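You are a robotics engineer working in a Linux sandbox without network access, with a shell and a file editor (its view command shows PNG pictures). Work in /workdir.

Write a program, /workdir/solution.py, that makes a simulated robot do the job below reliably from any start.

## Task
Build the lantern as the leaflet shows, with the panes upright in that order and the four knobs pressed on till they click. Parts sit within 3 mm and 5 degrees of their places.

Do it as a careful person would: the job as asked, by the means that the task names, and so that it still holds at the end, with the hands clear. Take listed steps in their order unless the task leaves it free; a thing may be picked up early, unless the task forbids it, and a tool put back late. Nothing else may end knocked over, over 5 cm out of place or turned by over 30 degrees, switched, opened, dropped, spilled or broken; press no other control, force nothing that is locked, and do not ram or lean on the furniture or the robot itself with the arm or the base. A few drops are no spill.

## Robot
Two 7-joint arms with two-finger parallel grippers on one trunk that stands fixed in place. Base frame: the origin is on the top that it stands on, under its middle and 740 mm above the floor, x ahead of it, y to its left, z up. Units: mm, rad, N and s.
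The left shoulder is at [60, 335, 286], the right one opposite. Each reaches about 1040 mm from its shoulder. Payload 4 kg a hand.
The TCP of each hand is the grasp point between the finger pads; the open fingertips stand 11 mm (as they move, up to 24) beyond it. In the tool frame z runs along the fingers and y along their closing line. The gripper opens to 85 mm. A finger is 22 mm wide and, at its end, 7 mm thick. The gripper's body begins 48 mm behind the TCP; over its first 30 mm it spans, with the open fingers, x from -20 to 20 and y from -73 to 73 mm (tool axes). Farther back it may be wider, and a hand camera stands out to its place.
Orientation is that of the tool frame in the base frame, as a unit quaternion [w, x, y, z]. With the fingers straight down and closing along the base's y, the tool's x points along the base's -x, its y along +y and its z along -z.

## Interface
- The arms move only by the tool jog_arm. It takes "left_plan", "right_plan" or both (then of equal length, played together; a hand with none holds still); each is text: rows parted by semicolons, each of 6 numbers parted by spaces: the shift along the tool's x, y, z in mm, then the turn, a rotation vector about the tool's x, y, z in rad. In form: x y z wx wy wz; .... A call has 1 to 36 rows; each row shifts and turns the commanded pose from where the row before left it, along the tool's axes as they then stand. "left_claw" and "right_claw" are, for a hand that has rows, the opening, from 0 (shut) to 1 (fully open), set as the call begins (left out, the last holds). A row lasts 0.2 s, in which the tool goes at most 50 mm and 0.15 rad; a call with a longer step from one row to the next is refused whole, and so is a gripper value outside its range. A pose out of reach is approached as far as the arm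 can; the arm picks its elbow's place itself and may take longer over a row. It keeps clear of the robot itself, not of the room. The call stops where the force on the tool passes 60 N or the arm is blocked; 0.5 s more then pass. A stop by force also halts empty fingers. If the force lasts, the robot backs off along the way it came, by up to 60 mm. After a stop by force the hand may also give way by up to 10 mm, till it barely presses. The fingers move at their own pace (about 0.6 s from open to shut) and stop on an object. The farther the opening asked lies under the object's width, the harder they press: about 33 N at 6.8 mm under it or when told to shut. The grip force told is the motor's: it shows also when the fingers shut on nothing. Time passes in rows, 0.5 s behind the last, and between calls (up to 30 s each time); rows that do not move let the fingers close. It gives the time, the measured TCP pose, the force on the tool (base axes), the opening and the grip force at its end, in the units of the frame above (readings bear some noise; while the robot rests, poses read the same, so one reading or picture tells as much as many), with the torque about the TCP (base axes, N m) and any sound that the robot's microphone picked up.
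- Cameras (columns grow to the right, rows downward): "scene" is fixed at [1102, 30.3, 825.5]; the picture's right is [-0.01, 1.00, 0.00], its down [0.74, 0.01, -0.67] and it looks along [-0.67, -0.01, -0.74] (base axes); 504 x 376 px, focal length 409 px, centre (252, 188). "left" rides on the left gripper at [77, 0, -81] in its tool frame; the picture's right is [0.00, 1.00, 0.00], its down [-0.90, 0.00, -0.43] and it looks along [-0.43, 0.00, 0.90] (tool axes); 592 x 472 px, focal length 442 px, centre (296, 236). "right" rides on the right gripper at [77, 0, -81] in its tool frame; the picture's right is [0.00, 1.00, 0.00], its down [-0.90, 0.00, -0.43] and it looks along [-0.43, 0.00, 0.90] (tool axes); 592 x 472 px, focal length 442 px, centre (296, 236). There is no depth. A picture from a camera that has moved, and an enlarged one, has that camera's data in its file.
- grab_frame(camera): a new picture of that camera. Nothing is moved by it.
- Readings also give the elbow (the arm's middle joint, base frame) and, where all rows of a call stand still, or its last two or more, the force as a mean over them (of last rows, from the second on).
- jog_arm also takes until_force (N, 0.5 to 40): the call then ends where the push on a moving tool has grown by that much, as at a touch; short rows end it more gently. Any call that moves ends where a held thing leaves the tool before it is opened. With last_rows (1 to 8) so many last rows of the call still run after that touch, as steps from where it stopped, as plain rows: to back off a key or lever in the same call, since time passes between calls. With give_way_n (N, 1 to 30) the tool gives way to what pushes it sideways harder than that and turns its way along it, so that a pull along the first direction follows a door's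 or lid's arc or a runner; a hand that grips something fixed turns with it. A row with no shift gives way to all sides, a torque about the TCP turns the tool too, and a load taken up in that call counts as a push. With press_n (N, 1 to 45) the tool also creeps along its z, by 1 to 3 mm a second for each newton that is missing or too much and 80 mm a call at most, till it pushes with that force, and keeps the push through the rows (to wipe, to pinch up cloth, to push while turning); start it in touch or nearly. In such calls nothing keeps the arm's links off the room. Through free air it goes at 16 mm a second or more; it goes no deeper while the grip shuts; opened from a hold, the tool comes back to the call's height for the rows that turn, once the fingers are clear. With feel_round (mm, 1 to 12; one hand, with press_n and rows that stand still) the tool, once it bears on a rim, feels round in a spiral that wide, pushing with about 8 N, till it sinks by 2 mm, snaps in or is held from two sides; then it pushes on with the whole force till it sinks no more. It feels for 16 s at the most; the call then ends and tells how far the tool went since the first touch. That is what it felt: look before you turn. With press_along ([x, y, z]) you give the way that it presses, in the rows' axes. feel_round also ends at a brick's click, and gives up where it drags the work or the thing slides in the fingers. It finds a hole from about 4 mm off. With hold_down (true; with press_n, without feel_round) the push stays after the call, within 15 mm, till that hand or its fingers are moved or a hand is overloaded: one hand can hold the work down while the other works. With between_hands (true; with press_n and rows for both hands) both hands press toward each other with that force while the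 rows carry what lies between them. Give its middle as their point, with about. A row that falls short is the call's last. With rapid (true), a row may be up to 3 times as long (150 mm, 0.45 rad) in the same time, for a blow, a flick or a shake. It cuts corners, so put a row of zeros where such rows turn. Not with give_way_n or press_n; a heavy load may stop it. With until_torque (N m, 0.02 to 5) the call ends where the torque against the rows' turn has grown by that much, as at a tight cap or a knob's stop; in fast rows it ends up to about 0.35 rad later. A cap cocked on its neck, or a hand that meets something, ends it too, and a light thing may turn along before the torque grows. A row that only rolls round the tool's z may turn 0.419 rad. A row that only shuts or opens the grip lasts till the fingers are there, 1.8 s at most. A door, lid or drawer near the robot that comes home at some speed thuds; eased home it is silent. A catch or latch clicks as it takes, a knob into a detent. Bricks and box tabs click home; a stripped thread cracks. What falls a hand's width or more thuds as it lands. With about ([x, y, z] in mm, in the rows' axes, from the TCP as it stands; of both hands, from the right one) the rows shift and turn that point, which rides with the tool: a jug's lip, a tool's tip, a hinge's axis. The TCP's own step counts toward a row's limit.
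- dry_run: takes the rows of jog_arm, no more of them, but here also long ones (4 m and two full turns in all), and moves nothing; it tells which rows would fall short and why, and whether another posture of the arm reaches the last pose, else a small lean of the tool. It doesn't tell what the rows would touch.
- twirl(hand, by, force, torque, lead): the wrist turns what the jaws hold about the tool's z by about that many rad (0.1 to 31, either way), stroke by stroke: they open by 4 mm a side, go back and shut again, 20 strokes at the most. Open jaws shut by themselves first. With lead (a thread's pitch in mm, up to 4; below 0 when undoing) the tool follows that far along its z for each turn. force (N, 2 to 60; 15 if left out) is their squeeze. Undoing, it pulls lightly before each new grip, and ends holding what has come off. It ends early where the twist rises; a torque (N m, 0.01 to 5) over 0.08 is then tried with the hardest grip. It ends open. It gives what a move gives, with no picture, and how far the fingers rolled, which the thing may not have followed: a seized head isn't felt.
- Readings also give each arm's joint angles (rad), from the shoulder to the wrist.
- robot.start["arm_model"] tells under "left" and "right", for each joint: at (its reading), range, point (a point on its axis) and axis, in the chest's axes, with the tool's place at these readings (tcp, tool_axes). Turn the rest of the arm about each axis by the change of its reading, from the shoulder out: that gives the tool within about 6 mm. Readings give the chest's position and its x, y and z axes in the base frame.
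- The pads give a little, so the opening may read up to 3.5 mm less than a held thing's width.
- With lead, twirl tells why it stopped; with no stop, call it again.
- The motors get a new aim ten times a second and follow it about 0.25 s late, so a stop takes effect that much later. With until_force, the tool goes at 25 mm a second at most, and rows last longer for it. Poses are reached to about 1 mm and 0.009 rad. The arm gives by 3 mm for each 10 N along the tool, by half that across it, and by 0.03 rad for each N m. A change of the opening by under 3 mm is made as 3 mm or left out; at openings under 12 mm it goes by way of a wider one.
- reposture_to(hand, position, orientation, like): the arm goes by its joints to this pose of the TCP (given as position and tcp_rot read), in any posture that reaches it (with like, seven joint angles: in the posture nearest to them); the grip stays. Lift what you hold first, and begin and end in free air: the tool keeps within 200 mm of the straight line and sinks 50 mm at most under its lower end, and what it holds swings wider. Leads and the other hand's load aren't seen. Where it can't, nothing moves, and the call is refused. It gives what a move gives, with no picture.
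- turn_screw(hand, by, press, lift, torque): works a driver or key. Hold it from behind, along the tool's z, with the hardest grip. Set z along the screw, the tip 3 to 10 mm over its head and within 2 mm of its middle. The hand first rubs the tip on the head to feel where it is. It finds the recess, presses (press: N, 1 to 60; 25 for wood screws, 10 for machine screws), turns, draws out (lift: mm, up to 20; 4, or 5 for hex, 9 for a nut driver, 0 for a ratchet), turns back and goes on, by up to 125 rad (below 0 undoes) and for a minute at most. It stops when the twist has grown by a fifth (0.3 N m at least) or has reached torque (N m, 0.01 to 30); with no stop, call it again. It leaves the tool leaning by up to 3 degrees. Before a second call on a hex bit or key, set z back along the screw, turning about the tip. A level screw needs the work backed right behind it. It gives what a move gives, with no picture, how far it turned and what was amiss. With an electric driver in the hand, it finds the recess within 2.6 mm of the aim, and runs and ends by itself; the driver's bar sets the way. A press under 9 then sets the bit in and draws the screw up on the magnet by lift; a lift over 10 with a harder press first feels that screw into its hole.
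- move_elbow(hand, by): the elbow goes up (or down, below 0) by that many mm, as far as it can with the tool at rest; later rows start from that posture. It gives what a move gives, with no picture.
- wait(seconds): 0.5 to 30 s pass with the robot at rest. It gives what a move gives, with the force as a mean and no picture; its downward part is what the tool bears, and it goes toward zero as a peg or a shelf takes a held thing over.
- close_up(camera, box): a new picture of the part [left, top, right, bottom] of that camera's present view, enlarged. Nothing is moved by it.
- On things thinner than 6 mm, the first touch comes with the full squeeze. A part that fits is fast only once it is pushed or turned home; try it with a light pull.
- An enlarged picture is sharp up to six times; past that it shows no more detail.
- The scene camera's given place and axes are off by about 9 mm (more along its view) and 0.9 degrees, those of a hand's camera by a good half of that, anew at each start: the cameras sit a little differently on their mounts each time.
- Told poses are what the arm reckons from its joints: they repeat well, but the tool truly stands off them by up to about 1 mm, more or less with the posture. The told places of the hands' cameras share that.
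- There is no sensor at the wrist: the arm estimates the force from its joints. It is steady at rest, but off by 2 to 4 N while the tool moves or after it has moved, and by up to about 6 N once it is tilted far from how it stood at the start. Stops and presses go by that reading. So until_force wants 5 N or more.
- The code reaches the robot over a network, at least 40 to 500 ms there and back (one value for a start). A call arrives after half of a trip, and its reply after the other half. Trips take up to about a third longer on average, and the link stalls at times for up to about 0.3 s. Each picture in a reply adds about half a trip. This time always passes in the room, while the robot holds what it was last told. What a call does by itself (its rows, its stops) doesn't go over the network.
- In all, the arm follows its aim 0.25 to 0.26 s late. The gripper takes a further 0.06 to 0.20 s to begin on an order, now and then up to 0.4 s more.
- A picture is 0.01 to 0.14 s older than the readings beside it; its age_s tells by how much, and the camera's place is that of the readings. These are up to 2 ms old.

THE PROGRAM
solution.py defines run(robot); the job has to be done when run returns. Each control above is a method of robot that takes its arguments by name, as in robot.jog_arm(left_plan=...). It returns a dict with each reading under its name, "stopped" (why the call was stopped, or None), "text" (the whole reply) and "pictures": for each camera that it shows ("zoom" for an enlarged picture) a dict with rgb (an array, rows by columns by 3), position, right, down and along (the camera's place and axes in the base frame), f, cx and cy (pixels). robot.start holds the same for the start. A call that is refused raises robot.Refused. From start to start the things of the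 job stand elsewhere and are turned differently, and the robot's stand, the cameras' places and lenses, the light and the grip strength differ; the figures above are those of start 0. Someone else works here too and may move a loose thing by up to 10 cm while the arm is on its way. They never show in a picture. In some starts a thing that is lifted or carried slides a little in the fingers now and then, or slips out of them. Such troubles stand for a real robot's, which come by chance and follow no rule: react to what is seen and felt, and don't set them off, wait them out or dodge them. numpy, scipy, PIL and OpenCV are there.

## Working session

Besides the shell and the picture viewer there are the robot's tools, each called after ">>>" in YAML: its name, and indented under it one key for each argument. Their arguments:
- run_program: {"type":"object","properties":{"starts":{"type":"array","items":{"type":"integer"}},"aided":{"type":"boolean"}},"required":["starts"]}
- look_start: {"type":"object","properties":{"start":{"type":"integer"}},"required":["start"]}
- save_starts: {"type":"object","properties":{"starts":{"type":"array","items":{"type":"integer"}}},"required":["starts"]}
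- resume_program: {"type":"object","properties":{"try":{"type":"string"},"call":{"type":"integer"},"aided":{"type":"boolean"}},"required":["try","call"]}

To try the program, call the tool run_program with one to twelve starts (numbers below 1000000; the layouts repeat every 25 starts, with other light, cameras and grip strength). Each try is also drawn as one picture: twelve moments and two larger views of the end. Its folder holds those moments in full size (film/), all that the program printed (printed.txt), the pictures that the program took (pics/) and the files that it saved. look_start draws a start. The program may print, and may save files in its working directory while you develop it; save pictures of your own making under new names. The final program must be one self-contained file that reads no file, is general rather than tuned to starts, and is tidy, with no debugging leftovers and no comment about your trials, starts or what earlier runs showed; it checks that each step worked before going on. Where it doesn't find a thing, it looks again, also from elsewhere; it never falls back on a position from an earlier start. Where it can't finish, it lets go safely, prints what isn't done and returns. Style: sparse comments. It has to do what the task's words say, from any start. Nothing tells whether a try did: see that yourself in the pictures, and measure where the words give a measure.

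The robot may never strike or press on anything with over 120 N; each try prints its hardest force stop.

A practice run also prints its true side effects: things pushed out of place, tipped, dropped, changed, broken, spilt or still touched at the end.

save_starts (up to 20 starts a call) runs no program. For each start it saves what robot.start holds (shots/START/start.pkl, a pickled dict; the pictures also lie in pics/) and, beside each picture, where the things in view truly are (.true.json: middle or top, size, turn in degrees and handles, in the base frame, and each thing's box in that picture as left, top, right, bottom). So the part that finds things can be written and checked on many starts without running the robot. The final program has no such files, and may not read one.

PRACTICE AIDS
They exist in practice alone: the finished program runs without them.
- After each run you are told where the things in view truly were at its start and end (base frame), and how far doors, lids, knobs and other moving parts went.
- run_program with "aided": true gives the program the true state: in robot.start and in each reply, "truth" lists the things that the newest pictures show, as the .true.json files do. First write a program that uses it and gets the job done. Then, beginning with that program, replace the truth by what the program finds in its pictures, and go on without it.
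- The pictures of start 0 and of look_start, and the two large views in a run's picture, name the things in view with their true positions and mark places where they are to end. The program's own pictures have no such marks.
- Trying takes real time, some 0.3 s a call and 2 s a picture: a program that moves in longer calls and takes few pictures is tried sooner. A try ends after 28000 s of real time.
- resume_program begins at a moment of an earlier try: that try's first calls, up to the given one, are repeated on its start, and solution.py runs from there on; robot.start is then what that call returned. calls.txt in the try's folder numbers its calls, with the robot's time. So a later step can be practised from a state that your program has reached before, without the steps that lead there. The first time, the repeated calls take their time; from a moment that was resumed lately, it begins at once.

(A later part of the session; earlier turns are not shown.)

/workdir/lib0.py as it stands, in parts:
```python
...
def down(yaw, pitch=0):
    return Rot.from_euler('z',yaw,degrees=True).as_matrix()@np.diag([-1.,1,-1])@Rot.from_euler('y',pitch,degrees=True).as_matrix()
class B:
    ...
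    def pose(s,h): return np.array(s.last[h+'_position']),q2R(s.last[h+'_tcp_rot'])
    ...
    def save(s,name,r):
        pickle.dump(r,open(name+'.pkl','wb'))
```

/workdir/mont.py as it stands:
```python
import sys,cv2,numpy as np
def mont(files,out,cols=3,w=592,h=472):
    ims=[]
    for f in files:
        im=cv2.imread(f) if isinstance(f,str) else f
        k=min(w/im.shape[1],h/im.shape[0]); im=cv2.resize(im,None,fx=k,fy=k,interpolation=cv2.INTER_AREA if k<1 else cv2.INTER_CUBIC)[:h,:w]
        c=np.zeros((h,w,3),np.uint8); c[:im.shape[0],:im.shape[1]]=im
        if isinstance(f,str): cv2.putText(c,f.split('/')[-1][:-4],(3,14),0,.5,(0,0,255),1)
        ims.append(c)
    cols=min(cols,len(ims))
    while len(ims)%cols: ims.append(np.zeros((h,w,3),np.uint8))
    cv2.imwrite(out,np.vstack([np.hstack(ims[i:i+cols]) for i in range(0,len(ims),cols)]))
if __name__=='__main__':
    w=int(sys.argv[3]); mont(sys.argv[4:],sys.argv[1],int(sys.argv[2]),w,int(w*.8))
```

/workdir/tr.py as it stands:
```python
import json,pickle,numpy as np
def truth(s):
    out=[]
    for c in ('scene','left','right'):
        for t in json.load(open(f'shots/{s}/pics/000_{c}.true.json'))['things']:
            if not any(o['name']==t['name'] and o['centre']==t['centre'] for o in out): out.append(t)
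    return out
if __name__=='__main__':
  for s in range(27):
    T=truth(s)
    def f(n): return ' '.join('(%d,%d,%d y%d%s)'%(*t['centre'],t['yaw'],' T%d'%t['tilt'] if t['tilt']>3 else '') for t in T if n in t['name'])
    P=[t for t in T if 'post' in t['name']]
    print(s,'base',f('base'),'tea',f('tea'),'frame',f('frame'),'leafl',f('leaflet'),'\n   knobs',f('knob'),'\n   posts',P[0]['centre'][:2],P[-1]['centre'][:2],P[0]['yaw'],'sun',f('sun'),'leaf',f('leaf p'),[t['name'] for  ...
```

>>> save_starts:
  starts: [60,61,62,64,66,67,68,69,70,93]

```text
shots/60: start.pkl, pics/000_scene.true.json, pics/000_right.true.json, pics/000_left.true.json
shots/61: start.pkl, pics/000_scene.true.json, pics/000_right.true.json, pics/000_left.true.json
shots/62: start.pkl, pics/000_scene.true.json, pics/000_right.true.json, pics/000_left.true.json
shots/64: start.pkl, pics/000_scene.true.json, pics/000_right.true.json, pics/000_left.true.json
shots/66: start.pkl, pics/000_scene.true.json, pics/000_right.true.json, pics/000_left.true.json
shots/67: start.pkl, pics/000_scene.true.json, pics/000_right.true.json, pics/000_left.true.json
shots/68: start.pkl, pics/000_scene.true.json, pics/000_right.true.json, pics/000_left.true.json
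shots/69: start.pkl, pics/000_scene.true.json, pics/000_right.true.json, pics/000_left.true.json
shots/70: start.pkl, pics/000_scene.true.json, pics/000_right.true.json, pics/000_left.true.json
shots/93: start.pkl, pics/000_scene.true.json, pics/000_right.true.json, pics/000_left.true.json
```

```bash
cd /workdir
python3 -c "
from tr import *
import os
K={}
for s in sorted(map(int,os.listdir('shots'))):
    for t in truth(s):
        if 'knob' in t['name']:
            L=K.setdefault(s%25,[])
            if not any(np.linalg.norm(np.subtract(t['centre'],o['centre']))<8 for o in L): L.append(t)
for l in range(25):
    print(l,len(K[l]),' '.join('(%d,%d,%d%s r%d)'%(*t['centre'],' T%d'%t['tilt'] if t['tilt']>3 else '',np.hypot(t['centre'][0]-60,t['centre'][1]+330)) for t in K[l]))
"
```

```text
0 3 (321,-307,11 r262) (237,-189,27 r226) (280,-349,9 T85 r220)
1 3 (213,-354,11 r154) (141,-252,27 r112) (259,-266,27 r209)
2 4 (136,-340,9 T85 r76) (180,-199,27 r177) (224,-358,11 r166) (173,-52,11 r300)
3 4 (221,-210,27 r200) (253,-102,27 r298) (346,-190,27 r318) (105,-215,9 T86 r123)
4 4 (173,-174,27 r192) (226,-182,27 r222) (265,-342,11 r205) (224,-308,27 r165)
5 4 (271,-305,11 r212) (206,-198,27 r196) (207,-106,27 r267) (286,-205,27 r258)
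6 4 (326,-285,9 T86 r269) (196,-155,27 r221) (216,-93,27 r283) (79,-123,11 r207)
7 4 (198,-149,27 r227) (111,-141,11 r195) (236,-83,27 r303) (308,-255,11 r259)
8 3 (356,-267,11 r302) (281,-207,27 r252) (323,-230,27 r281)
9 4 (198,-263,27 r153) (214,-201,27 r200) (265,-199,27 r243) (126,-148,11 r193)
10 3 (197,-306,27 r139) (266,-349,11 r206) (241,-218,27 r212)
11 4 (151,-198,27 r160) (259,-350,11 r200) (146,-297,27 r92) (149,-66,11 r278)
12 4 (274,-276,27 r220) (217,-209,27 r198) (178,-47,11 r306) (130,-293,11 r79)
13 4 (288,-233,27 r247) (179,-272,9 T85 r132) (372,-201,11 r337) (339,-221,11 r299)
14 3 (220,-169,27 r226) (267,-302,11 r208) (169,-149,27 r211)
15 4 (367,-199,11 r333) (311,-225,27 r272) (204,-123,27 r252) (102,-69,11 r264)
16 4 (218,-309,27 r159) (256,-168,27 r254) (214,-359,11 r156) (128,-158,9 T85 r184)
17 3 (169,-32,9 T85 r317) (176,-294,27 r121) (133,-58,11 r281)
18 2 (242,-198,27 r224) (231,-308,27 r172)
19 4 (255,-264,27 r205) (291,-316,27 r231) (210,-178,27 r213) (222,-60,11 r314)
20 3 (96,-216,11 T148 r119) (270,-261,27 r221) (253,-213,27 r225)
21 4 (260,-127,27 r284) (278,-275,11 r224) (278,-183,27 r262) (325,-250,11 r276)
22 4 (148,-162,27 r189) (198,-193,27 r194) (236,-349,11 r177) (59,-239,9 T86 r91)
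23 4 (152,-337,9 T86 r92) (284,-280,27 r229) (344,-301,11 r285) (102,-162,27 r173)
24 4 (81,-204,11 T152 r127) (163,-266,27 r121) (257,-341,11 r197) (178,-388,9 T86 r131)
```

```bash
cd /workdir
cat lib0.py > solution.py; cat >> solution.py <<'E'
def zoom(robot,P,half):
    c=robot.start['pictures']['scene']
    d=np.array(P)-c['position']; u=c['cx']+c['f']*d@c['right']/(d@c['along']); v=c['cy']+c['f']*d@c['down']/(d@c['along'])
    return robot.close_up(camera='scene',box=[max(0,int(u-half)),max(0,int(v-half*.75)),int(u+half),int(v+half*.75)])
def run(robot):
    b=B(robot); h='right'; log=[]
    def go(*a,**k):
        r=b.go(*a,**k); print('    ',r[a[0]+'_joint angles']); log.append({k:v for k,v in r.items() if k!='truth'})
    go('left',[500,250,400])
    go(h,[430,-400,300],down(-125))
    go(h,[430,-400,60],down(-125))
    W=[(dict(b.last),zoom(robot,[430,-400,170],110))]
    go(h,[430,-400,60],down(-125),claw=.3)
    W.append((dict(b.last),zoom(robot,[430,-400,80],45)))
    go(h,[430,-400,60],down(-215))
    W.append((dict(b.last),zoom(robot,[430,-400,110],65)))
    go(h,[430,-400,200],down(-180))
    W.append((dict(b.last),zoom(robot,[30,-170,100],130)))
    go(h,[250,-340,170],down(-180,35))
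    W.append((dict(b.last),robot.grab_frame(camera=h)))
    b.save('W',W)
    def dry(p,R):
        p0,R0=b.pose(h)
        row=np.r_[R0.T@(np.array(p)-p0),Rot.from_matrix(R0.T@R).as_rotvec()]
        return robot.dry_run(right_plan=' '.join('%.4f'%v for v in row))['text'].replace('right hand would fall short: row 1 (row 1:','')
    print(b.pose(h)[1][:,2])
    for pit in (35,45):
        for r in (60,70,80,90,100):
            print('camout',pit,r,dry([60+r,-330,25],down(-180,pit)))
    go(h,[400,-340,200],down(-180,0))
    go(h,[400,-340,200],down(-90,0))
    go(h,[400,-340,200],down(0,0))
    go(h,[250,-340,170],down(0,-35))
    for pit in (35,45,55,65):
        for r in (70,80,90,100,120):
            print('camin',pit,r,dry([60+r,-330,25],down(0,-pit)))
    b.save('log',log)
E
python3 -c "
from lib0 import *
print(down(-180,35)[:,2],down(0,-35)[:,2])"
```

```text
[ 5.73576436e-01  7.02428547e-17 -8.19152044e-01] [ 0.57357644  0.         -0.81915204]
```

```bash
cd /workdir; sed -i 's/down(-180,35)/down(-180,-35)/; s/down(-180,pit)/down(-180,-pit)/; s/down(0,-35)/down(0,35)/; s/down(0,-pit)/down(0,pit)/' solution.py; grep -n "pit)\|35)" solution.py
```

```text
49:    go(h,[250,-340,170],down(-180,-35))
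59:            print('camout',pit,r,dry([60+r,-330,25],down(-180,-pit)))
63:    go(h,[250,-340,170],down(0,35))
66:            print('camin',pit,r,dry([60+r,-330,25],down(0,pit)))
```

>>> run_program:
  starts: [2]
  aided: true

```text
start 2: the program ran to its end; ended at 37 s after 46 calls; force stops 0; side effects: none; picture: runs/007_start2/film.png
truly, at the start (base frame, mm): lantern base middle [485.0, -158.0, 10.0], turned 27.0 degrees; battery tealight middle [343.0, -237.0, 34.0], turned -92.0 degrees; lantern post middle [172.0, -135.0, 69.0], turned 0.0 degrees; lantern post middle [224.0, -135.0, 69.0], turned 0.0 degrees; lantern post middle [276.0, -135.0, 69.0], turned 0.0 degrees; lantern post middle [328.0, -135.0, 69.0], turned 0.0 degrees; blossom pane middle [666.0, -180.0, 59.0], turned 3.0 degrees; sun pane middle [672.0, -296.0, 59.0], turned 3.0 degrees; leaf pane middle [664.0, -122.0, 59.0], turned 3.0 degrees; snowflake pane middle [669.0, -238.0, 59.0], turned 3.0 degrees; lantern frame middle [854.0, -296.0, 13.0], turned 74.0 degrees; lantern knob middle [136.0, -340.0, 9.0], turned 130.0 degrees; lantern knob middle [180.0, -199.0, 27.0], turned -159.0 degrees; lantern knob middle [224.0, -358.0, 11.0], turned 165.0 degrees; lantern leaflet middle [533.0, 41.0, 133.0], turned 0.0 degrees; lantern post board middle [250.0, -210.0, 8.0], turned 0.0 degrees
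truly, at the end (base frame, mm): lantern base middle [485.0, -158.0, 10.0], turned 27.0 degrees; battery tealight middle [343.0, -237.0, 34.0], turned -92.0 degrees; lantern post middle [172.0, -135.0, 69.0], turned 0.0 degrees; lantern post middle [224.0, -135.0, 69.0], turned 0.0 degrees; lantern post middle [276.0, -135.0, 69.0], turned 0.0 degrees; lantern post middle [328.0, -135.0, 69.0], turned 0.0 degrees; blossom pane middle [666.0, -180.0, 59.0], turned 3.0 degrees; sun pane middle [672.0, -296.0, 59.0], turned 3.0 degrees; leaf pane middle [664.0, -122.0, 59.0], turned 3.0 degrees; snowflake pane middle [669.0, -238.0, 59.0], turned 3.0 degrees; lantern frame middle [854.0, -296.0, 13.0], turned 74.0 degrees; lantern knob middle [136.0, -340.0, 9.0], turned 130.0 degrees; lantern knob middle [180.0, -199.0, 27.0], turned -159.0 degrees; lantern knob middle [224.0, -358.0, 11.0], turned 165.0 degrees; lantern post board middle [250.0, -210.0, 8.0], turned 0.0 degrees; lantern leaflet middle [533.0, 41.0, 133.0], turned 0.0 degrees
, -0.398]
[-0.57233446  0.00130785 -0.82001924]
camout 35 60  the arm would meet the robot's body; short by 32.0 mm and 0.0 rad; no clear posture reaches the last pose from here)
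camout 35 70 every row is in reach
camout 35 80 every row is in reach
camout 35 90 every row is in reach
camout 35 100 every row is in reach
camout 45 60  the arm would meet the robot's body; short by 34.0 mm and 0.035 rad; no clear posture reaches the last pose from here)
camout 45 70 every row is in reach
camout 45 80 every row is in reach
camout 45 90 every row is in reach
camout 45 100 every row is in reach
go right [ 400 -340  200] err [ 0.7 -0.9 -0.6] [ 0.002 -0.004  0.004] None t 23.9 F [-0.3, -0.5, -0.1] w 25.6 []
     [2.253, -0.33, 2.135, 2.021, 0.335, 0.97, -0.291]
go right [ 400 -340  200] err [-0.1 -0.2 -0.4] [-0.0028  0.0028 -0.0057] None t 27.1 F [0.1, -0.4, 0.1] w 25.6 []
     [2.066, -0.595, 1.676, 2.032, 0.66, 1.131, 0.892]
go right [ 400 -340  200] err [-0.7  0.1 -0.4] [-0.004  0.002  0.004] None t 30.2 F [0.6, -2.6, -0.3] w 25.6 []
     [2.124, -0.963, 1.344, 2.028, 0.929, 1.484, 2.084]
go right [ 250 -340  170] err [ 0.2  0.2 -0.1] [ 0.0039 -0.0053  0.0075] None t 32.0 F [0.2, -2.1, 1.7] w 25.6 []
     [2.222, -1.089, 1.557, 2.08, 0.6, 1.641, 2.059]
camin 35 70  the arm would meet the robot's body; short by 19.0 mm and 0.0 rad; no clear posture reaches the last pose from here; it does with the tool turned by [-0.157, 0.192, 0.105] rad about the base axes)
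camin 35 80  the arm would meet the robot's body; short by 4.0 mm and 0.0 rad; no clear posture reaches the last pose from here; it does with the tool turned by [-0.157, 0.192, 0.105] rad about the base axes)
camin 35 90 every row is in reach
camin 35 100 every row is in reach
camin 35 120 every row is in reach
camin 45 70 every row is in reach
camin 45 80 every row is in reach
camin 45 90 every row is in reach
camin 45 100 every row is in reach
camin 45 120 every row is in reach
camin 55 70  the arm would meet the robot's body; short by 22.0 mm and 0.035 rad; another posture of the arm reaches the last pose)
camin 55 80 every row is in reach
camin 55 90 every row is in reach
camin 55 100 every row is in reach
camin 55 120 every row is in reach
camin 65 70  the arm would meet the robot's body; short by 23.0 mm and 0.07 rad; another posture of the arm reaches the last pose)
camin 65 80 every row is in reach
camin 65 90 every row is in reach
camin 65 100 every row is in reach
camin 65 120 every row is in reach
```

```bash
cd /workdir; head -14 runs/007_start2/printed.txt | cut -c1-100;  python3 mont.py v/a.png 3 560 $(ls runs/007_start2/pics/*.png | tail -5); python3 -c "
import pickle
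V=pickle.load(open('runs/004_start0/V.pkl','rb'))
for l,r in V[:10]: print(l['right_position'],l['right_joint angles'])
for s in range(0,12): d=pickle.load(open(f'shots/{s}/start.pkl','rb')); print(s,d['right_joint angles'],d['left_joint angles'],d['left_tcp_rot'],d['right_tcp_rot'])
"
```

```text
go left [500 250 400] err [-0.1 -0.2  0.4] [0. 0. 0.] None t 2.8 F [0.0, -0.1, -2.6] w 85.2 []
     [-0.091, 0.356, -0.429, 1.155, 0.147, 1.66, 2.841]
go right [ 430 -400  300] err [-0.1 -0.2  0.6] [ 0.0009 -0.0018  0.0013] None t 6.8 F [-0.3, 0.8, 1.
     [2.018, -0.319, 1.97, 1.707, 0.305, 1.318, 0.852]
go right [ 430 -400   60] err [ 0.2  0.7 -0.5] [ 0.0009 -0.0018 -0.0022] None t 9.1 F [0.8, -0.5, -0
     [2.375, -0.688, 2.389, 2.091, 0.78, 0.667, 0.443]
go right [ 430 -400   60] err [ 0.6 -0.5  0.3] [-0.0037  0.0071 -0.0005] None t 10.9 F [0.6, -0.8, -
     [2.363, -0.686, 2.384, 2.096, 0.782, 0.656, 0.449]
go right [ 430 -400   60] err [-0.6  0.4 -0.2] [-0.0019  0.0006  0.0048] None t 14.4 F [0.3, 0.2, -0
     [2.513, -0.616, 2.609, 2.089, 0.569, 0.579, -0.925]
go right [ 430 -400  200] err [0.2 0.2 0.5] [-0.006 -0.002 -0.006] None t 16.6 F [0.3, -0.2, 0.4] w 
     [2.176, -0.422, 2.154, 1.916, 0.419, 1.026, -0.204]
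go right [ 250 -340  170] err [0.1 0.3 0.5] [ 0.0013  0.0015 -0.0025] None t 18.9 F [1.1, -2.4, 0.4]
     [2.423, -0.571, 2.25, 2.072, 0.312, 1.337, -0.398]
[420.7, 23.4, 109.2] [0.209, 0.956, -1.08, 1.557, 0.892, 1.187, 2.724]
[419.6, 23.1, 110.5] [0.36, 0.789, -0.714, 1.571, 0.586, 1.004, 1.365]
[419.1, 22.7, 110.3] [0.583, 0.689, -0.307, 1.581, 0.243, 0.908, 0.075]
[420.5, 23.4, 110.5] [0.85, 0.667, 0.122, 1.583, -0.093, 0.901, -1.216]
[420.8, 22.9, 198.8] [0.85, 0.555, 0.131, 1.461, -0.082, 1.134, -1.23]
[420.9, 23.6, 59.6] [0.616, 0.768, -0.257, 1.618, 0.257, 0.787, 0.063]
[439.6, -1.1, 180.2] [0.504, 0.597, -0.335, 1.494, 0.206, 1.086, 0.166]
[399.7, 50.8, 179.4] [0.639, 0.616, -0.333, 1.463, 0.211, 1.1, 0.035]
[420.8, 22.7, 101.3] [0.702, 0.93, -0.255, 1.157, 0.262, 1.431, 0.068]
[419.5, 22.4, 98.9] [0.433, 0.616, -0.419, 1.871, 0.361, 0.466, -0.007]
0 [-0.428, 0.545, -1.086, 1.449, 0.48, 1.435, 2.477] [-0.066, 0.305, -0.684, 1.468, 0.192, 1.438, 2.522] [0.0, 0.0, 1.0, 0.0] [-0.001, 0.002, 1.0, 0.001]
1 [-0.017, 0.305, 0.653, 1.511, -0.187, 1.388, -2.461] [0.428, 0.681, -0.318, 0.909, 0.197, 1.578, 2.466] [0.0, 0.0, 1.0, 0.0] [0.0, 0.0, 1.0, 0.0]
2 [2.023, -0.7, 1.326, 1.717, 0.677, 1.613, 2.409] [0.443, 0.721, -0.394, 0.763, 0.258, 1.693, 2.428] [0.0, 0.0, 1.0, 0.0] [0.001, 0.0, 1.0, -0.001]
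3 [-0.049, 0.597, -0.714, 1.4, 0.393, 1.29, 2.452] [-0.284, 0.286, -0.503, 1.618, 0.143, 1.274, 2.899] [0.001, 0.0, 1.0, 0.0] [-0.001, 0.001, 1.0, 0.0]
4 [-0.127, 0.534, 0.572, 1.405, -0.291, 1.286, -2.423] [0.616, 0.442, -0.333, 1.442, 0.147, 1.283, 2.18] [0.0, 0.0, 1.0, 0.0] [0.0, 0.0, 1.0, 0.0]
5 [0.689, 0.522, 1.089, 1.641, -0.48, 1.276, -2.653] [-0.456, 0.234, -0.92, 1.717, 0.192, 1.285, 2.639] [0.0, 0.001, 1.0, -0.001] [0.0, 0.0, 1.0, 0.0]
6 [-0.112, 0.344, -0.749, 1.569, 0.239, 1.323, 2.475] [-0.716, 0.515, -1.323, 1.494, 0.499, 1.517, 2.539] [0.0, 0.0, 1.0, 0.0] [0.0, 0.0, 1.0, 0.0]
7 [0.155, 0.361, -0.524, 1.377, 0.18, 1.45, 2.47] [0.534, 0.539, 0.976, 1.497, -0.452, 1.344, -2.663] [0.0, 0.001, 1.0, 0.001] [0.0, 0.001, 1.0, 0.0]
8 [-0.194, 0.37, -0.829, 1.665, 0.288, 1.23, 2.445] [-0.093, 0.302, -0.686, 1.538, 0.194, 1.372, 2.532] [0.0, 0.001, 1.0, 0.0] [0.002, -0.001, 1.0, 0.0]
9 [0.014, 0.461, 0.73, 1.358, -0.304, 1.433, -2.438] [0.614, 0.433, -0.316, 1.484, 0.14, 1.25, 2.199] [0.001, 0.002, 1.0, 0.001] [0.002, 0.0, 1.0, -0.001]
10 [0.002, 0.524, 0.656, 1.436, -0.326, 1.292, -2.463] [0.403, 0.665, -0.309, 1.009, 0.188, 1.494, 2.477] [0.0, 0.0, 1.0, 0.0] [0.001, 0.0, 1.0, 0.001]
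11 [0.621, 0.394, 1.159, 1.59, -0.367, 1.398, -2.567] [0.508, 0.735, -0.262, 0.846, 0.175, 1.578, 2.438] [0.0, 0.0, 1.0, 0.0] [0.001, 0.0, 1.0, 0.0]
```

View /workdir/v/a.png

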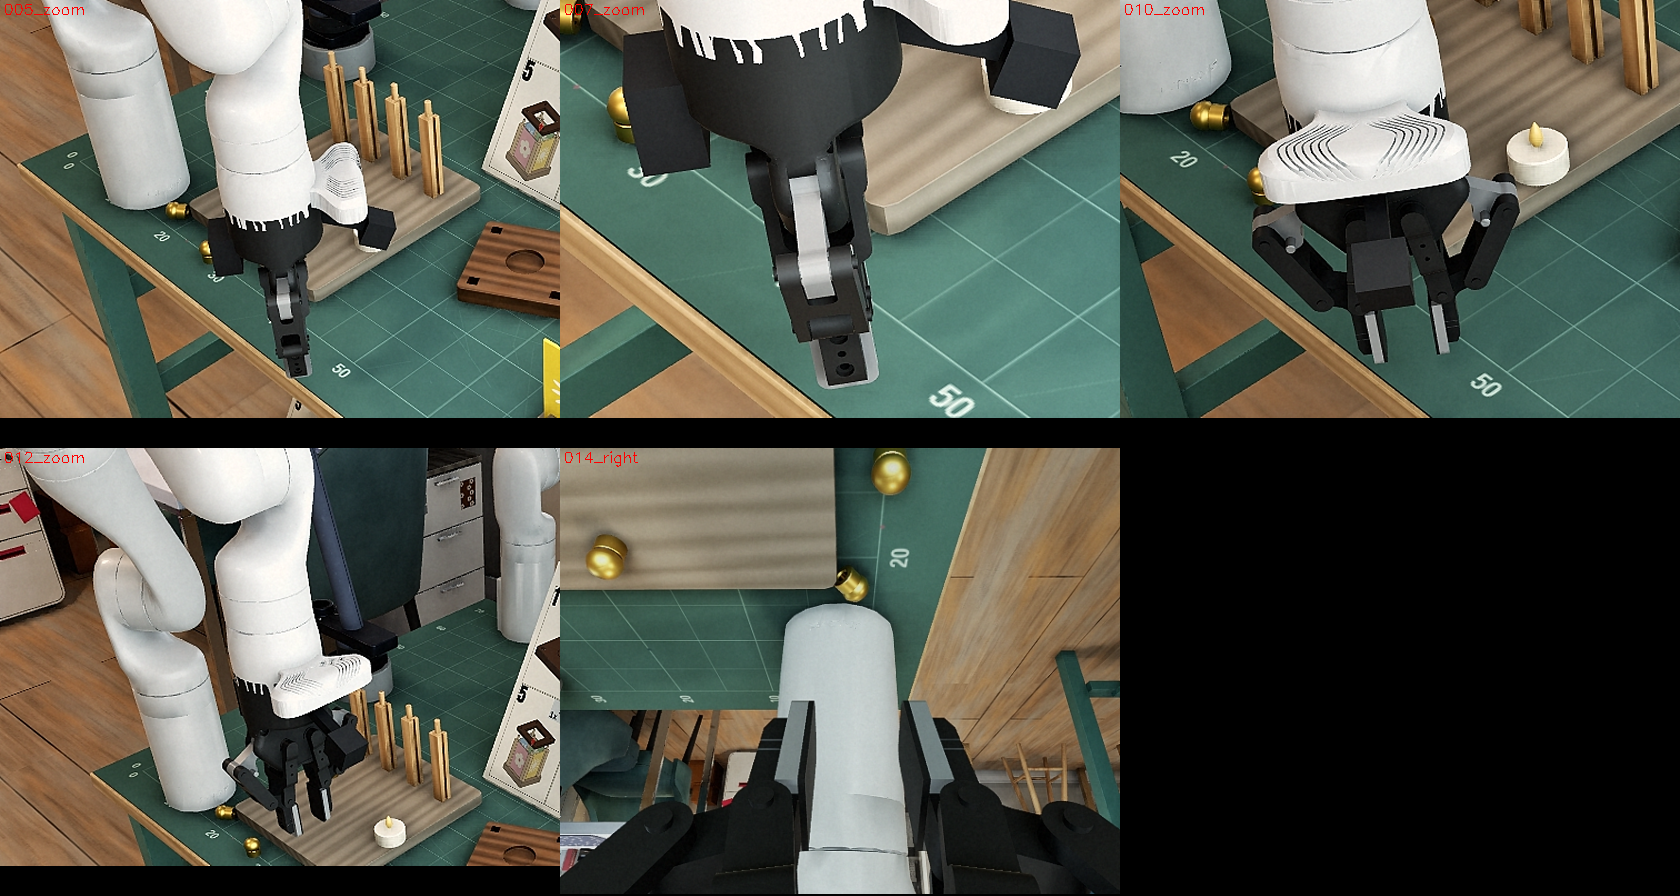

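```bash
cd /workdir
mkdir -p src; cat > src/a_geom.py <<'E'
"""Builds the lantern kit: tealight, posts, panes, frame and knobs. Units: mm, rad, N."""
import itertools

import cv2
import numpy as np
from scipy import ndimage
from scipy.spatial.transform import Rotation

X, Y, Z = np.eye(3)
DEG = np.pi / 180
norm = np.linalg.norm


class Trouble(Exception):
    """A step did not work; it may be tried again."""


# ---------------------------------------------------------------- geometry

def unit(v):
    return v / np.maximum(norm(v, axis=-1, keepdims=True), 1e-9)


def turn(vector):
    return Rotation.from_rotvec(vector).as_matrix()


def rotvec(R):
    return Rotation.from_matrix(R).as_rotvec()


def heading(angle):
    return np.array([np.cos(angle), np.sin(angle), 0.0])


def bearing(v):
    return np.arctan2(v[1], v[0])


def between(a, b):
    return np.arccos(np.clip(unit(a) @ unit(b), -1, 1))


def wrap(angle):
    return (angle + np.pi) % (2 * np.pi) - np.pi


def swing(a, b):
    """The shortest rotation that takes direction a to direction b."""
    axis = np.cross(a, b)
    return turn((unit(axis) if norm(axis) > 1e-9 else X) * between(a, b))


def flat(v):
    return np.asarray(v, float) * (1, 1, 0)


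class Pose:
    def __init__(self, p=(0, 0, 0), R=None):
        self.p = np.array(p, float)
        self.R = np.eye(3) if R is None else R

    x = property(lambda self: self.R[:, 0])
    y = property(lambda self: self.R[:, 1])
    z = property(lambda self: self.R[:, 2])

    def __matmul__(self, other):
        if isinstance(other, Pose):
            return Pose(self.R @ other.p + self.p, self.R @ other.R)
        return np.asarray(other, float) @ self.R.T + self.p

    def inv(self):
        return Pose(-self.p @ self.R, self.R.T)

    def local(self, points):
        return (points - self.p) @ self.R

    def shifted(self, by):
        return Pose(self.p + by, self.R)

    def twisted(self, twist):
        return Pose(self.p + twist[:3], turn(twist[3:]) @ self.R)

    def toward(self, other, share):
        return self.twisted(share * np.r_[other.p - self.p, rotvec(other.R @ self.R.T)])


def standing(p, yaw=0.0):
    return Pose(p, turn(Z * yaw))


def freedom(shifts=(), turns=()):
    """The twists that a fit may use, each as long as the doubt about it."""
    return np.array([np.r_[s, 0, 0, 0] for s in shifts] + [np.r_[0, 0, 0, t] for t in turns], float)


class Solid:
    """A box, a rod along z or a ball, given by its half sizes."""

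    def __init__(self, kind, pose, half):
        self.kind = kind
        self.pose = pose if isinstance(pose, Pose) else Pose(pose)
        self.half = np.array(half, float)

    def at(self, pose):
        return Solid(self.kind, pose @ self.pose, self.half)

    def grown(self, by):
        return Solid(self.kind, self.pose, self.half + by)

    def distance(self, points):
        q = self.pose.local(points)
        if self.kind == 'ball':
            return norm(q, axis=1) - self.half[0]
        if self.kind == 'rod':
            d = np.c_[norm(q[:, :2], axis=1), abs(q[:, 2])] - self.half[1:]
        else:
            d = abs(q) - self.half
        return norm(np.maximum(d, 0), axis=1) + np.minimum(d.max(1), 0)

    def hides(self, points, eye):
        half = self.half - 0.08
        q = self.pose.local(points)
        d = self.pose.local(eye) - q + 1e-7
        a, b = (-half - q) / d, (half - q) / d
        enter, leave = np.minimum(a, b).max(1), np.maximum(a, b).min(1)
        if self.kind != 'box':
            k = 3 if self.kind == 'ball' else 2
            q, d = q[:, :k], d[:, :k]
            dd, qd = (d * d).sum(1), (q * d).sum(1)
            root = np.sqrt(np.maximum(qd ** 2 - dd * ((q * q).sum(1) - half[0] ** 2), 0))
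            enter, leave = np.maximum(enter, (-qd - root) / dd), np.minimum(leave, (root - qd) / dd)
        return np.maximum(enter, 0) < np.minimum(leave, 1)

    def contour(self, eye):
        """The outline of a round surface as seen from eye."""
        e, r = self.pose.local(eye), self.half[0]
        if self.kind == 'ball':
            k = r / norm(e)
            lines = moved(ring(r * np.sqrt(1 - k * k), r * k), Pose(R=swing(Z, e)))
        else:
            spread = np.arccos(min(1.0, r / norm(e[:2])))
            feet = [r * heading(bearing(e) + side * spread) for side in (-1, 1)]
            lines = np.vstack([line(p - Z * self.half[2], p + Z * self.half[2], 1.5) for p in feet])
        return moved(lines, self.pose)


def box(low, high):
    low, high = np.array(low, float), np.array(high, float)
    return Solid('box', (low + high) / 2, abs(high - low) / 2)


def rod(radius, low, high, x=0.0, y=0.0):
    return Solid('rod', (x, y, (low + high) / 2), (radius, radius, (high - low) / 2))


def ball(radius, centre):
    return Solid('ball', centre, (radius,) * 3)


def hidden(points, eye, solids):
    out = np.zeros(len(points), bool)
    for solid in solids:
        out |= solid.hides(points, eye)
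    return out


# Edges are rows of a point and the edge's direction there.
def line(a, b, step):
    a, b = np.array(a, float), np.array(b, float)
    n = max(2, int(norm(b - a) / step))
    return np.c_[a + np.outer((np.arange(n) + 1) / (n + 1), b - a), np.tile(unit(b - a), (n, 1))]


def loop(corners, z, step):
    return np.vstack([line((*a, z), (*b, z), step) for a, b in zip(corners, np.roll(corners, -1, 0))])


def square(half, z, step, centre=(0, 0)):
    return loop(CORNERS * half + centre, z, step)


def ring(radius, z, centre=(0, 0)):
    angles = np.linspace(0, 2 * np.pi, int(16 + 2.5 * radius), endpoint=False)
    c, s = np.cos(angles), np.sin(angles)
    return np.c_[centre[0] + radius * c, centre[1] + radius * s, z + 0 * c, -s, c, 0 * c]


def moved(edges, pose):
    return np.c_[pose @ edges[:, :3], edges[:, 3:] @ pose.R.T]


CORNERS = np.array([(-1, -1), (1, -1), (1, 1), (-1, 1)], float)
E
cat > meas.py <<'E'
exec(open('src/a_geom.py').read())
import pickle
from scipy.optimize import least_squares
class View:
    def __init__(s,pic,mount=None):
        s.rgb=pic['rgb']; s.lab=cv2.cvtColor(s.rgb.astype(np.float32)/255,cv2.COLOR_RGB2Lab)
        u,_,vt=np.linalg.svd(np.c_[pic['right'],pic['down'],pic['along']])
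        s.told=Pose(pic['position'],u@vt); s.f=pic['f']; s.c=np.array([pic['cx'],pic['cy']])-.5; s.mount=mount or Pose()
    pose=property(lambda s:s.told@s.mount)
    def project(s,P):
        q=s.pose.local(P); return s.c+s.f*q[...,:2]/q[...,2:]
    def ray(s,uv): return unit(s.pose.R@np.r_[(np.array(uv)-s.c)/s.f,1])
    def hit(s,uv,z): d=s.ray(uv); return s.pose.p+d*(z-s.pose.p[2])/d[2]
def pic(r): return list(r['pictures'].values())[0]
def match(v,E,L):
    u=v.project(E[:,:3]); t=unit(v.project(E[:,:3]+.1*E[:,3:])-u); n=np.c_[-t[:,1],t[:,0]]
    s=np.arange(-L-2,L+2.01,.25)
    g=(u[:,None]+s[None,:,None]*n[:,None]).astype(np.float32)
    pr=cv2.remap(v.lab,g[...,0],g[...,1],cv2.INTER_LINEAR,borderMode=cv2.BORDER_REPLICATE)
    m=norm(ndimage.gaussian_filter1d(pr,3,axis=1,order=1),axis=2)*4; m[:,abs(s)>L]=0
    k=m.argmax(1); ok=(u>3).all(1)&(u<np.array(v.rgb.shape[1::-1])-4).all(1)&(m.max(1)>2)
    return u+s[k][:,None]*n,n,ok
def draw(v,E,k=1,im=None,col=(0,0,255)):
    if im is None: im=cv2.resize(v.rgb[:,:,::-1],None,fx=k,fy=k,interpolation=cv2.INTER_CUBIC)
    for u in v.project(E[:,:3]): cv2.circle(im,tuple(np.round(((u+.5)*k-.5)*16).astype(int)),14,col,-1,cv2.LINE_AA,4)
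    return im
if __name__=='__main__':
    V=pickle.load(open('runs/004_start0/V.pkl','rb')); vs=[View(pic(r)) for l,r in V]
    for (l,r),v in zip(V,vs):
        q=l['right_tcp_rot']; T=Pose(l['right_position'],Rotation.from_quat(q[1:]+q[:1]).as_matrix()); m=T.inv()@v.told; print(m.p.round(2),rotvec(m.R).round(4))
    B=[standing((420,23,0),78*DEG),standing((357,5,0),72*DEG)]
    obs=[]
    for i,v in enumerate(vs):
        n,lab,st,cen=cv2.connectedComponentsWithStats((v.lab[...,0]<18).astype(np.uint8))
        for k,c in enumerate(CORNERS):
            u=v.project(B[i>=5]@np.r_[c*42,20]); sz=11*v.f/norm(v.pose.p-B[i>=5].p)
            d=norm(cen-u,axis=1)+1e3*((st[:,4]<.5*sz*sz)|(st[:,4]>2.5*sz*sz))
            if d.min()<sz: obs.append((i,k,cen[d.argmin()]))
    def un(x):
        for v in vs: v.mount=Pose(x[:3],turn(x[3:6]))
        return [b.twisted(np.r_[x[6+4*j:9+4*j],0,0,x[9+4*j]]) for j,b in enumerate(B)]
    def res(x):
        b=un(x); return np.concatenate([vs[i].project(b[i>=5]@np.r_[CORNERS[k]*x[14],19.4])-u for i,k,u in obs])
    x=least_squares(res,np.r_[np.zeros(14),42,5.4],loss='soft_l1').x; print(len(obs),x.round(3))
    holes=lambda x:np.vstack([square(x[15],19.4,1.9*x[15]/5.4,c*x[14]) for c in CORNERS])
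    for L in (4,2):
        b=un(x); M=[match(v,moved(holes(x),b[i>=5]),L*v.f/442) for i,v in enumerate(vs)]
        def res2(x,split=False):
            b=un(x); r=[((v.project(b[i>=5]@holes(x)[:,:3])-M[i][0])*M[i][1]).sum(1)[M[i][2]]*442/v.f for i,v in enumerate(vs)]
            return r if split else np.concatenate(r)
        x=least_squares(res2,x,loss='cauchy',f_scale=.3).x; print(x.round(4),[np.median(abs(r)).round(2) for r in res2(x,True)])
    pickle.dump(x,open('v/cal0.pkl','wb'))
E
python3 meas.py
```

```text
[ 77.26  -0.93 -81.22] [-0.347  -0.3474  1.5379]
[ 76.08  -0.16 -81.29] [-0.3511 -0.3478  1.5401]
[ 76.82   0.72 -81.22] [-0.3491 -0.3466  1.5415]
[ 77.96   0.88 -80.61] [-0.35  -0.349  1.544]
[ 77.41  -0.   -81.16] [-0.3462 -0.3482  1.5433]
[ 76.97   0.8  -81.11] [-0.3507 -0.349   1.5425]
[ 77.45   0.59 -81.35] [-0.3499 -0.3473  1.5428]
[ 77.21   0.25 -81.22] [-0.3536 -0.3479  1.5435]
[ 76.65   0.71 -80.51] [-0.3496 -0.348   1.5431]
[ 77.26   0.73 -81.54] [-0.3494 -0.348   1.5422]
[ 77.35   0.68 -81.52] [-0.3493 -0.3483  1.542 ]
[ 77.43   0.63 -81.5 ] [-0.3494 -0.3483  1.5419]
39 [-3.0070e+00  4.1920e+00  1.2950e+00  1.0000e-03  5.0000e-03 -1.0000e-02
  1.4510e+00  8.9000e-02  4.1000e-01 -9.0000e-03  1.0650e+00  1.7200e-01
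  6.0000e-03 -1.0000e-03  4.2049e+01  5.4000e+00]
[-2.74250e+00  3.76970e+00  1.05040e+00  4.00000e-04  3.70000e-03
 -1.07000e-02  1.48950e+00  2.18500e-01  1.40300e-01 -9.00000e-03
  9.62800e-01  2.61300e-01  1.32000e-02 -1.00000e-04  4.21713e+01
  5.41190e+00] [np.float64(1.03), np.float64(0.19), np.float64(0.16), np.float64(0.19), np.float64(0.12), np.float64(0.19), np.float64(0.73), np.float64(0.11), np.float64(0.2), np.float64(0.16), np.float64(0.26), np.float64(0.14)]
[-2.75490e+00  3.66470e+00  9.89800e-01  0.00000e+00  3.80000e-03
 -1.09000e-02  1.49530e+00  2.18000e-01  1.50000e-03 -8.80000e-03
  9.15500e-01  2.40700e-01 -6.61000e-02  3.00000e-04  4.22081e+01
  5.41870e+00] [np.float64(0.86), np.float64(0.24), np.float64(0.13), np.float64(0.18), np.float64(0.06), np.float64(0.24), np.float64(0.75), np.float64(0.17), np.float64(0.24), np.float64(0.22), np.float64(0.32), np.float64(0.09)]
```

```bash
cd /workdir; cat > t.py <<'E'
from meas import *
def tool(l,h):
    q=l[h+'_tcp_rot']; return Pose(l[h+'_position'],Rotation.from_quat(q[1:]+q[:1]).as_matrix())
A=[]
for s in range(27):
    d=pickle.load(open(f'shots/{s}/start.pkl','rb')); o=[]
    for h in ('left','right'):
        m=d['arm_model'][h]; ch=Pose(d['chest position'],np.array(d['chest axes']).T)
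        T2=ch@Pose(m['tcp'],np.array(m['tool_axes']).T)
        T=tool(d,h); c=View(d['pictures'][h]).told
        o.append(np.r_[(T.inv()@c).p,rotvec((T2.inv()@c).R)*1000,T2.p-T.p]); A.append(o[-1])
    if s<6: print(s,o[0].round(1),o[1].round(1))
print(np.mean(A,0).round(2),np.std(A,0).round(2))
m=np.mean(A,0); M=Pose(m[:3],turn(m[3:6]/1000))
for f in ('runs/004_start0/V.pkl','runs/004_start0/W.pkl'):
  for l,r in pickle.load(open(f,'rb'))[:10:1 if 'V' in f else 2]:
    v=View(pic(r)); T=tool(l,'right'); C=v.told@M.inv()
    if norm(C.p-T.p)<20: print(T.p,round(bearing(-T.x)/DEG),(C.p-T.p).round(2),(rotvec(C.R@T.R.T)*1000).round(1),pic(r)['age_s'])
E
python3 -c "
import numpy as np; np.set_printoptions(suppress=True,linewidth=200); exec(open('t.py').read())"
```

```text
0 [  77.1   -0.6  -81.4 -350.  -350.4 1541.6   -0.1   -0.2    0.1] [  76.2   -0.2  -81.2 -349.5 -350.6 1541.7    0.1   -0.2    0. ]
1 [  77.8    0.   -81.1 -348.3 -349.1 1542.7   -0.2    0.1   -0.1] [  76.8   -0.5  -81.1 -348.9 -349.2 1542.7    0.     0.2   -0.1]
2 [  76.5   -0.1  -81.3 -349.9 -349.3 1542.7    0.3    0.3    0.1] [  76.4    0.4  -81.1 -349.5 -349.6 1542.5    0.2    0.1   -0.1]
3 [  76.4    0.3  -81.5 -347.9 -349.1 1544.1    0.1    0.1   -0.1] [  76.9    0.7  -80.9 -347.8 -349.3 1543.8    0.2    0.1   -0.2]
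4 [  76.6   -0.1  -81.3 -349.7 -348.  1543.3    0.2    0.     0.4] [  76.6    0.4  -81.5 -349.6 -347.9 1543.2    0.    -0.1    0.5]
5 [  76.8   -0.3  -81.3 -348.  -351.2 1542.4   -0.1    0.1   -0.1] [  76.2    0.2  -81.2 -347.7 -351.4 1542.6   -0.2    0.     0. ]
[  76.87   -0.12  -81.25 -348.81 -349.05 1542.6    -0.01   -0.01   -0.01] [0.45 0.39 0.17 1.   1.01 0.89 0.14 0.13 0.16]
[420.7  23.4 109.2] 60 [ 0.2  -0.74 -0.18] [-2.3 -0.1  4.8] 0.035
[419.6  23.1 110.5] -30 [ 0.9  -0.16  0.11] [ 1.  -1.5  2.9] 0.051
[419.1  22.7 110.3] -120 [ 0.96 -0.48 -0.13] [ 0.4 -1.9  1.6] 0.054
[420.5  23.4 110.5] 150 [ 0.41 -1.37 -0.59] [-0.6  1.  -1.3] 0.024
[420.8  22.9 198.8] 150 [ 0.63 -0.35 -0.27] [-0.3 -2.4 -0.7] 0.053
[420.9  23.6  59.6] -120 [ 0.9  -0.52 -0.05] [-1.6 -0.5  0.2] 0.032
[439.6  -1.1 180.2] -120 [1.06 0.09 0.06] [-0.6 -1.8  0.2] 0.024
[399.7  50.8 179.4] -120 [ 0.65 -0.2   0.14] [-3.9 -2.3 -0.3] 0.025
[420.8  22.7 101.3] -120 [ 0.56 -0.86 -0.63] [-0.5 -1.1  0.2] 0.056
[419.5  22.4  98.9] -120 [ 1.   -0.2   0.37] [-0.3 -1.   0.4] 0.032
[257.  -75.8 175.4] -135 [ 1.   -0.19  0.1 ] [-0.3 -2.4  0.7] 0.039
[257.2 -76.3 175.8] -45 [0.74 0.12 0.26] [ 0.3 -1.5  0.4] 0.056
[257.3 -75.9 174. ] 45 [ 0.44 -0.24  0.14] [-1.5 -2.9 -0.3] 0.026
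[330.8 -60.  200.3] -45 [-0.12 -0.47 -0.76] [-3.1 -3.4  6.1] 0.025
```

```bash
cd /workdir
cat > t.py <<'E'
from meas import *
import mont
np.set_printoptions(suppress=True,linewidth=200)
x=pickle.load(open('v/cal0.pkl','rb')); M=Pose(x[:3],turn(x[3:6]))
def L(n): return View(pic(pickle.load(open(f'runs/003_start0/{n}.pkl','rb'))),M)
W=[View(pic(r),M) for l,r in pickle.load(open('runs/004_start0/W.pkl','rb'))]
V=[View(pic(r),M) for l,r in pickle.load(open('runs/004_start0/V.pkl','rb'))]
out=[]
def go(name,model,x,views,Ls,show,free=False):
    x=np.r_[np.array(x,float),np.zeros(2*len(views))]; n=len(x)-2*len(views); x0=x.copy()
    def E(x,i):
        v=views[i]; P,e,S=model(x[:n]); P=P.shifted(v.pose.R[:,:2]@x[n+2*i:n+2*i+2]); eye=P.local(v.pose.p)
        e=[e]
        for s in S:
            if s.kind!='box':
                c=s.contour(eye); e.append(c[np.linspace(0,len(c)-1,14 if s.kind=='rod' else 36).round().astype(int)])
        e=np.vstack(e)
        return moved(e,P),~hidden(e[:,:3],eye,S)
    for l in Ls:
        Ms=[]
        for i,v in enumerate(views):
            e,vis=E(x,i); u,nn,ok=match(v,e,max(1.5,l*v.f/norm(e[0,:3]-v.pose.p))); Ms.append((u,nn,ok&vis,norm(e[0,:3]-v.pose.p)/v.f))
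        f=lambda x:np.r_[np.concatenate([((v.project(E(x,i)[0][:,:3])-m[0])*m[1]).sum(1)[m[2]]*m[3] for i,(v,m) in enumerate(zip(views,Ms))]),(x-x0)[:n]*.01,x[n:]*.3]
        r=least_squares(f,x,loss='cauchy',f_scale=l/4,diff_step=1e-6); x=r.x
    print(name,x.round(2),np.median(abs(r.fun)).round(3))
    for i in show:
        e,vis=E(x,i); out.append(draw(views[i],e[vis]))
def post(x):
    h,g,d,top,r,pt,rt=x[3:]
    c=[(-h,-h),(h,-h),(h,-g),(h-d,-g),(h-d,g),(h,g),(h,h),(g,h),(g,h-d),(-g,h-d),(-g,h),(-h,h)]
    def ln(a,b,n): a=np.array(a);b=np.array(b); return line(a,b,norm(a-b)/(n+.5))
    e=[ln((*a,top),(*b,top),4) for a,b in zip(c,np.roll(c,-1,0))]+[ln((*a,0),(*b,0),4) for a,b in zip(c,np.roll(c,-1,0))]+[ln((*p,0),(*p,top),25) for p in c if max(map(abs,p))>7]+[ring(2.4,pt)*[rt/2.4,rt/2.4,1,1,1,1]]
    S=[box((-h,-h,0),(h,-g,top)),box((-h,-h,0),(-g,h,top)),box((-h,-h,0),(h-d,h-d,top)),box((g,g,0),(h,h,top)),rod(r,top,pt-1.2)]
    return standing((x[0],x[1],16),x[2]*DEG),np.vstack(e),S
go('post',post,[257.7,-75.6,45,8,2.2,4.5,100,3.5,118,2.4],W[:6],[1,.6,.4,.3],[1,3])
def frame(x):
    o,w,hp,hr=x[4:]
    e=[loop(CORNERS,10,.1)*[o,o,1,1,1,1],loop(CORNERS,10,.1)*[w,w,1,1,1,1]]+[ring(4,10)*[hr/4,hr/4,1,1,1,1]+np.r_[c*hp,0,0,0,0] for c in CORNERS]
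    return standing((x[0],x[1],9),x[3]*DEG),np.vstack(e),[]
fv=L('frame'); fv.mount=Pose(); ps=np.array([fv.hit(u,19) for u in [(200,125),(401,122),(386,293),(218,295)]]); print(ps, bearing(ps[1]-ps[0])/DEG)
def frame2(x):
    P,e,S=frame(np.r_[x[:4],x[4:6],42,x[6]]); return P.twisted(np.r_[0,0,x[2],x[7]*DEG,x[8]*DEG,0]),e,S
go('frame',frame2,[*ps.mean(0)[:2],0,bearing(ps[1]-ps[0])/DEG,56,32,4.2,0,0],[fv],[2,1,.6],[0])
def base(x):
    e=[loop(CORNERS,20,.1)*[x[3],x[3],1,1,1,1],ring(20,20)*[x[4]/20,x[4]/20,1,1,1,1]]+[square(5.4,19.4,1.9,c*42) for c in CORNERS]
    return standing((x[0],x[1],x[5]),x[2]*DEG),np.vstack(e),[]
go('base',base,[421.5,23.2,77.5,56,20,0],[L('base'),L('basez')],[1,.6,.4],[1])
def tea(x):
    r,h,fr,fz=x[2:]
    return standing((x[0],x[1],16)),np.vstack([ring(18.5,0),ring(18.5,h)])*[r/18.5,r/18.5,1,1,1,1],[rod(r,0,h),ball(fr,(0,0,fz))]
go('tea',tea,[312,-202,18.5,17,4,26],[L('tea'),L('posts'),W[0],W[2],W[6]],[2,1,.7],[0])
def knob(x):
    R,zc,r,h=x[2:]
    return standing((x[0],x[1],16)),np.vstack([ring(8.5,0),ring(8.5,h)])*[r/8.5,r/8.5,1,1,1,1],[rod(r,0,h),ball(R,(0,0,zc))]
go('knob',knob,[238,-189,10,12,8.5,8],[L('tea'),L('posts'),W[0],W[6]],[2,1,.7],[])
k=L('knobz'); out.append(cv2.resize(k.rgb[50:230,90:300,::-1],None,fx=3,fy=3,interpolation=cv2.INTER_CUBIC)); print(k.f/k.pose.local(np.array([280,-349,9.]))[2], k.pose.p)
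mont.mont(out,'v/a.png',3)
E
python3 t.py
```

```text
post [257.51 -75.4   44.52   7.93   2.17   3.76  99.9    3.51 118.53   2.33   0.11  -0.09   0.08  -0.25  -0.06  -0.13  -0.15  -0.16  -0.18   0.05  -0.2   -0.14] 0.075
[[720.34958886 162.01801493  19.        ]
 [673.15257939 229.76151077  19.        ]
 [741.34106258 277.30082779  19.        ]
 [788.56734066 209.37633418  19.        ]] 124.86499268446451
frame [731.55 220.02  -2.32 124.77  55.92  32.04   4.08   0.29  -0.19  -0.     0.  ] 0.016
base [421.05  21.73  77.45  55.58  19.49   0.56  -0.04  -0.03   0.04   0.03] 0.082
tea [ 311.89 -203.     18.8    16.24    4.25   22.34    0.27    0.86    0.17   -0.71    0.37    0.08   -0.03    0.18   -0.69   -0.21] 0.121
knob [ 236.78 -189.3     9.7    13.44    8.36    8.24    0.33    1.12   -0.19   -0.62    0.38   -0.65   -0.01   -0.15] 0.145
5.847876392244508 [ 228.43686981 -330.64963308  152.18858468]
```

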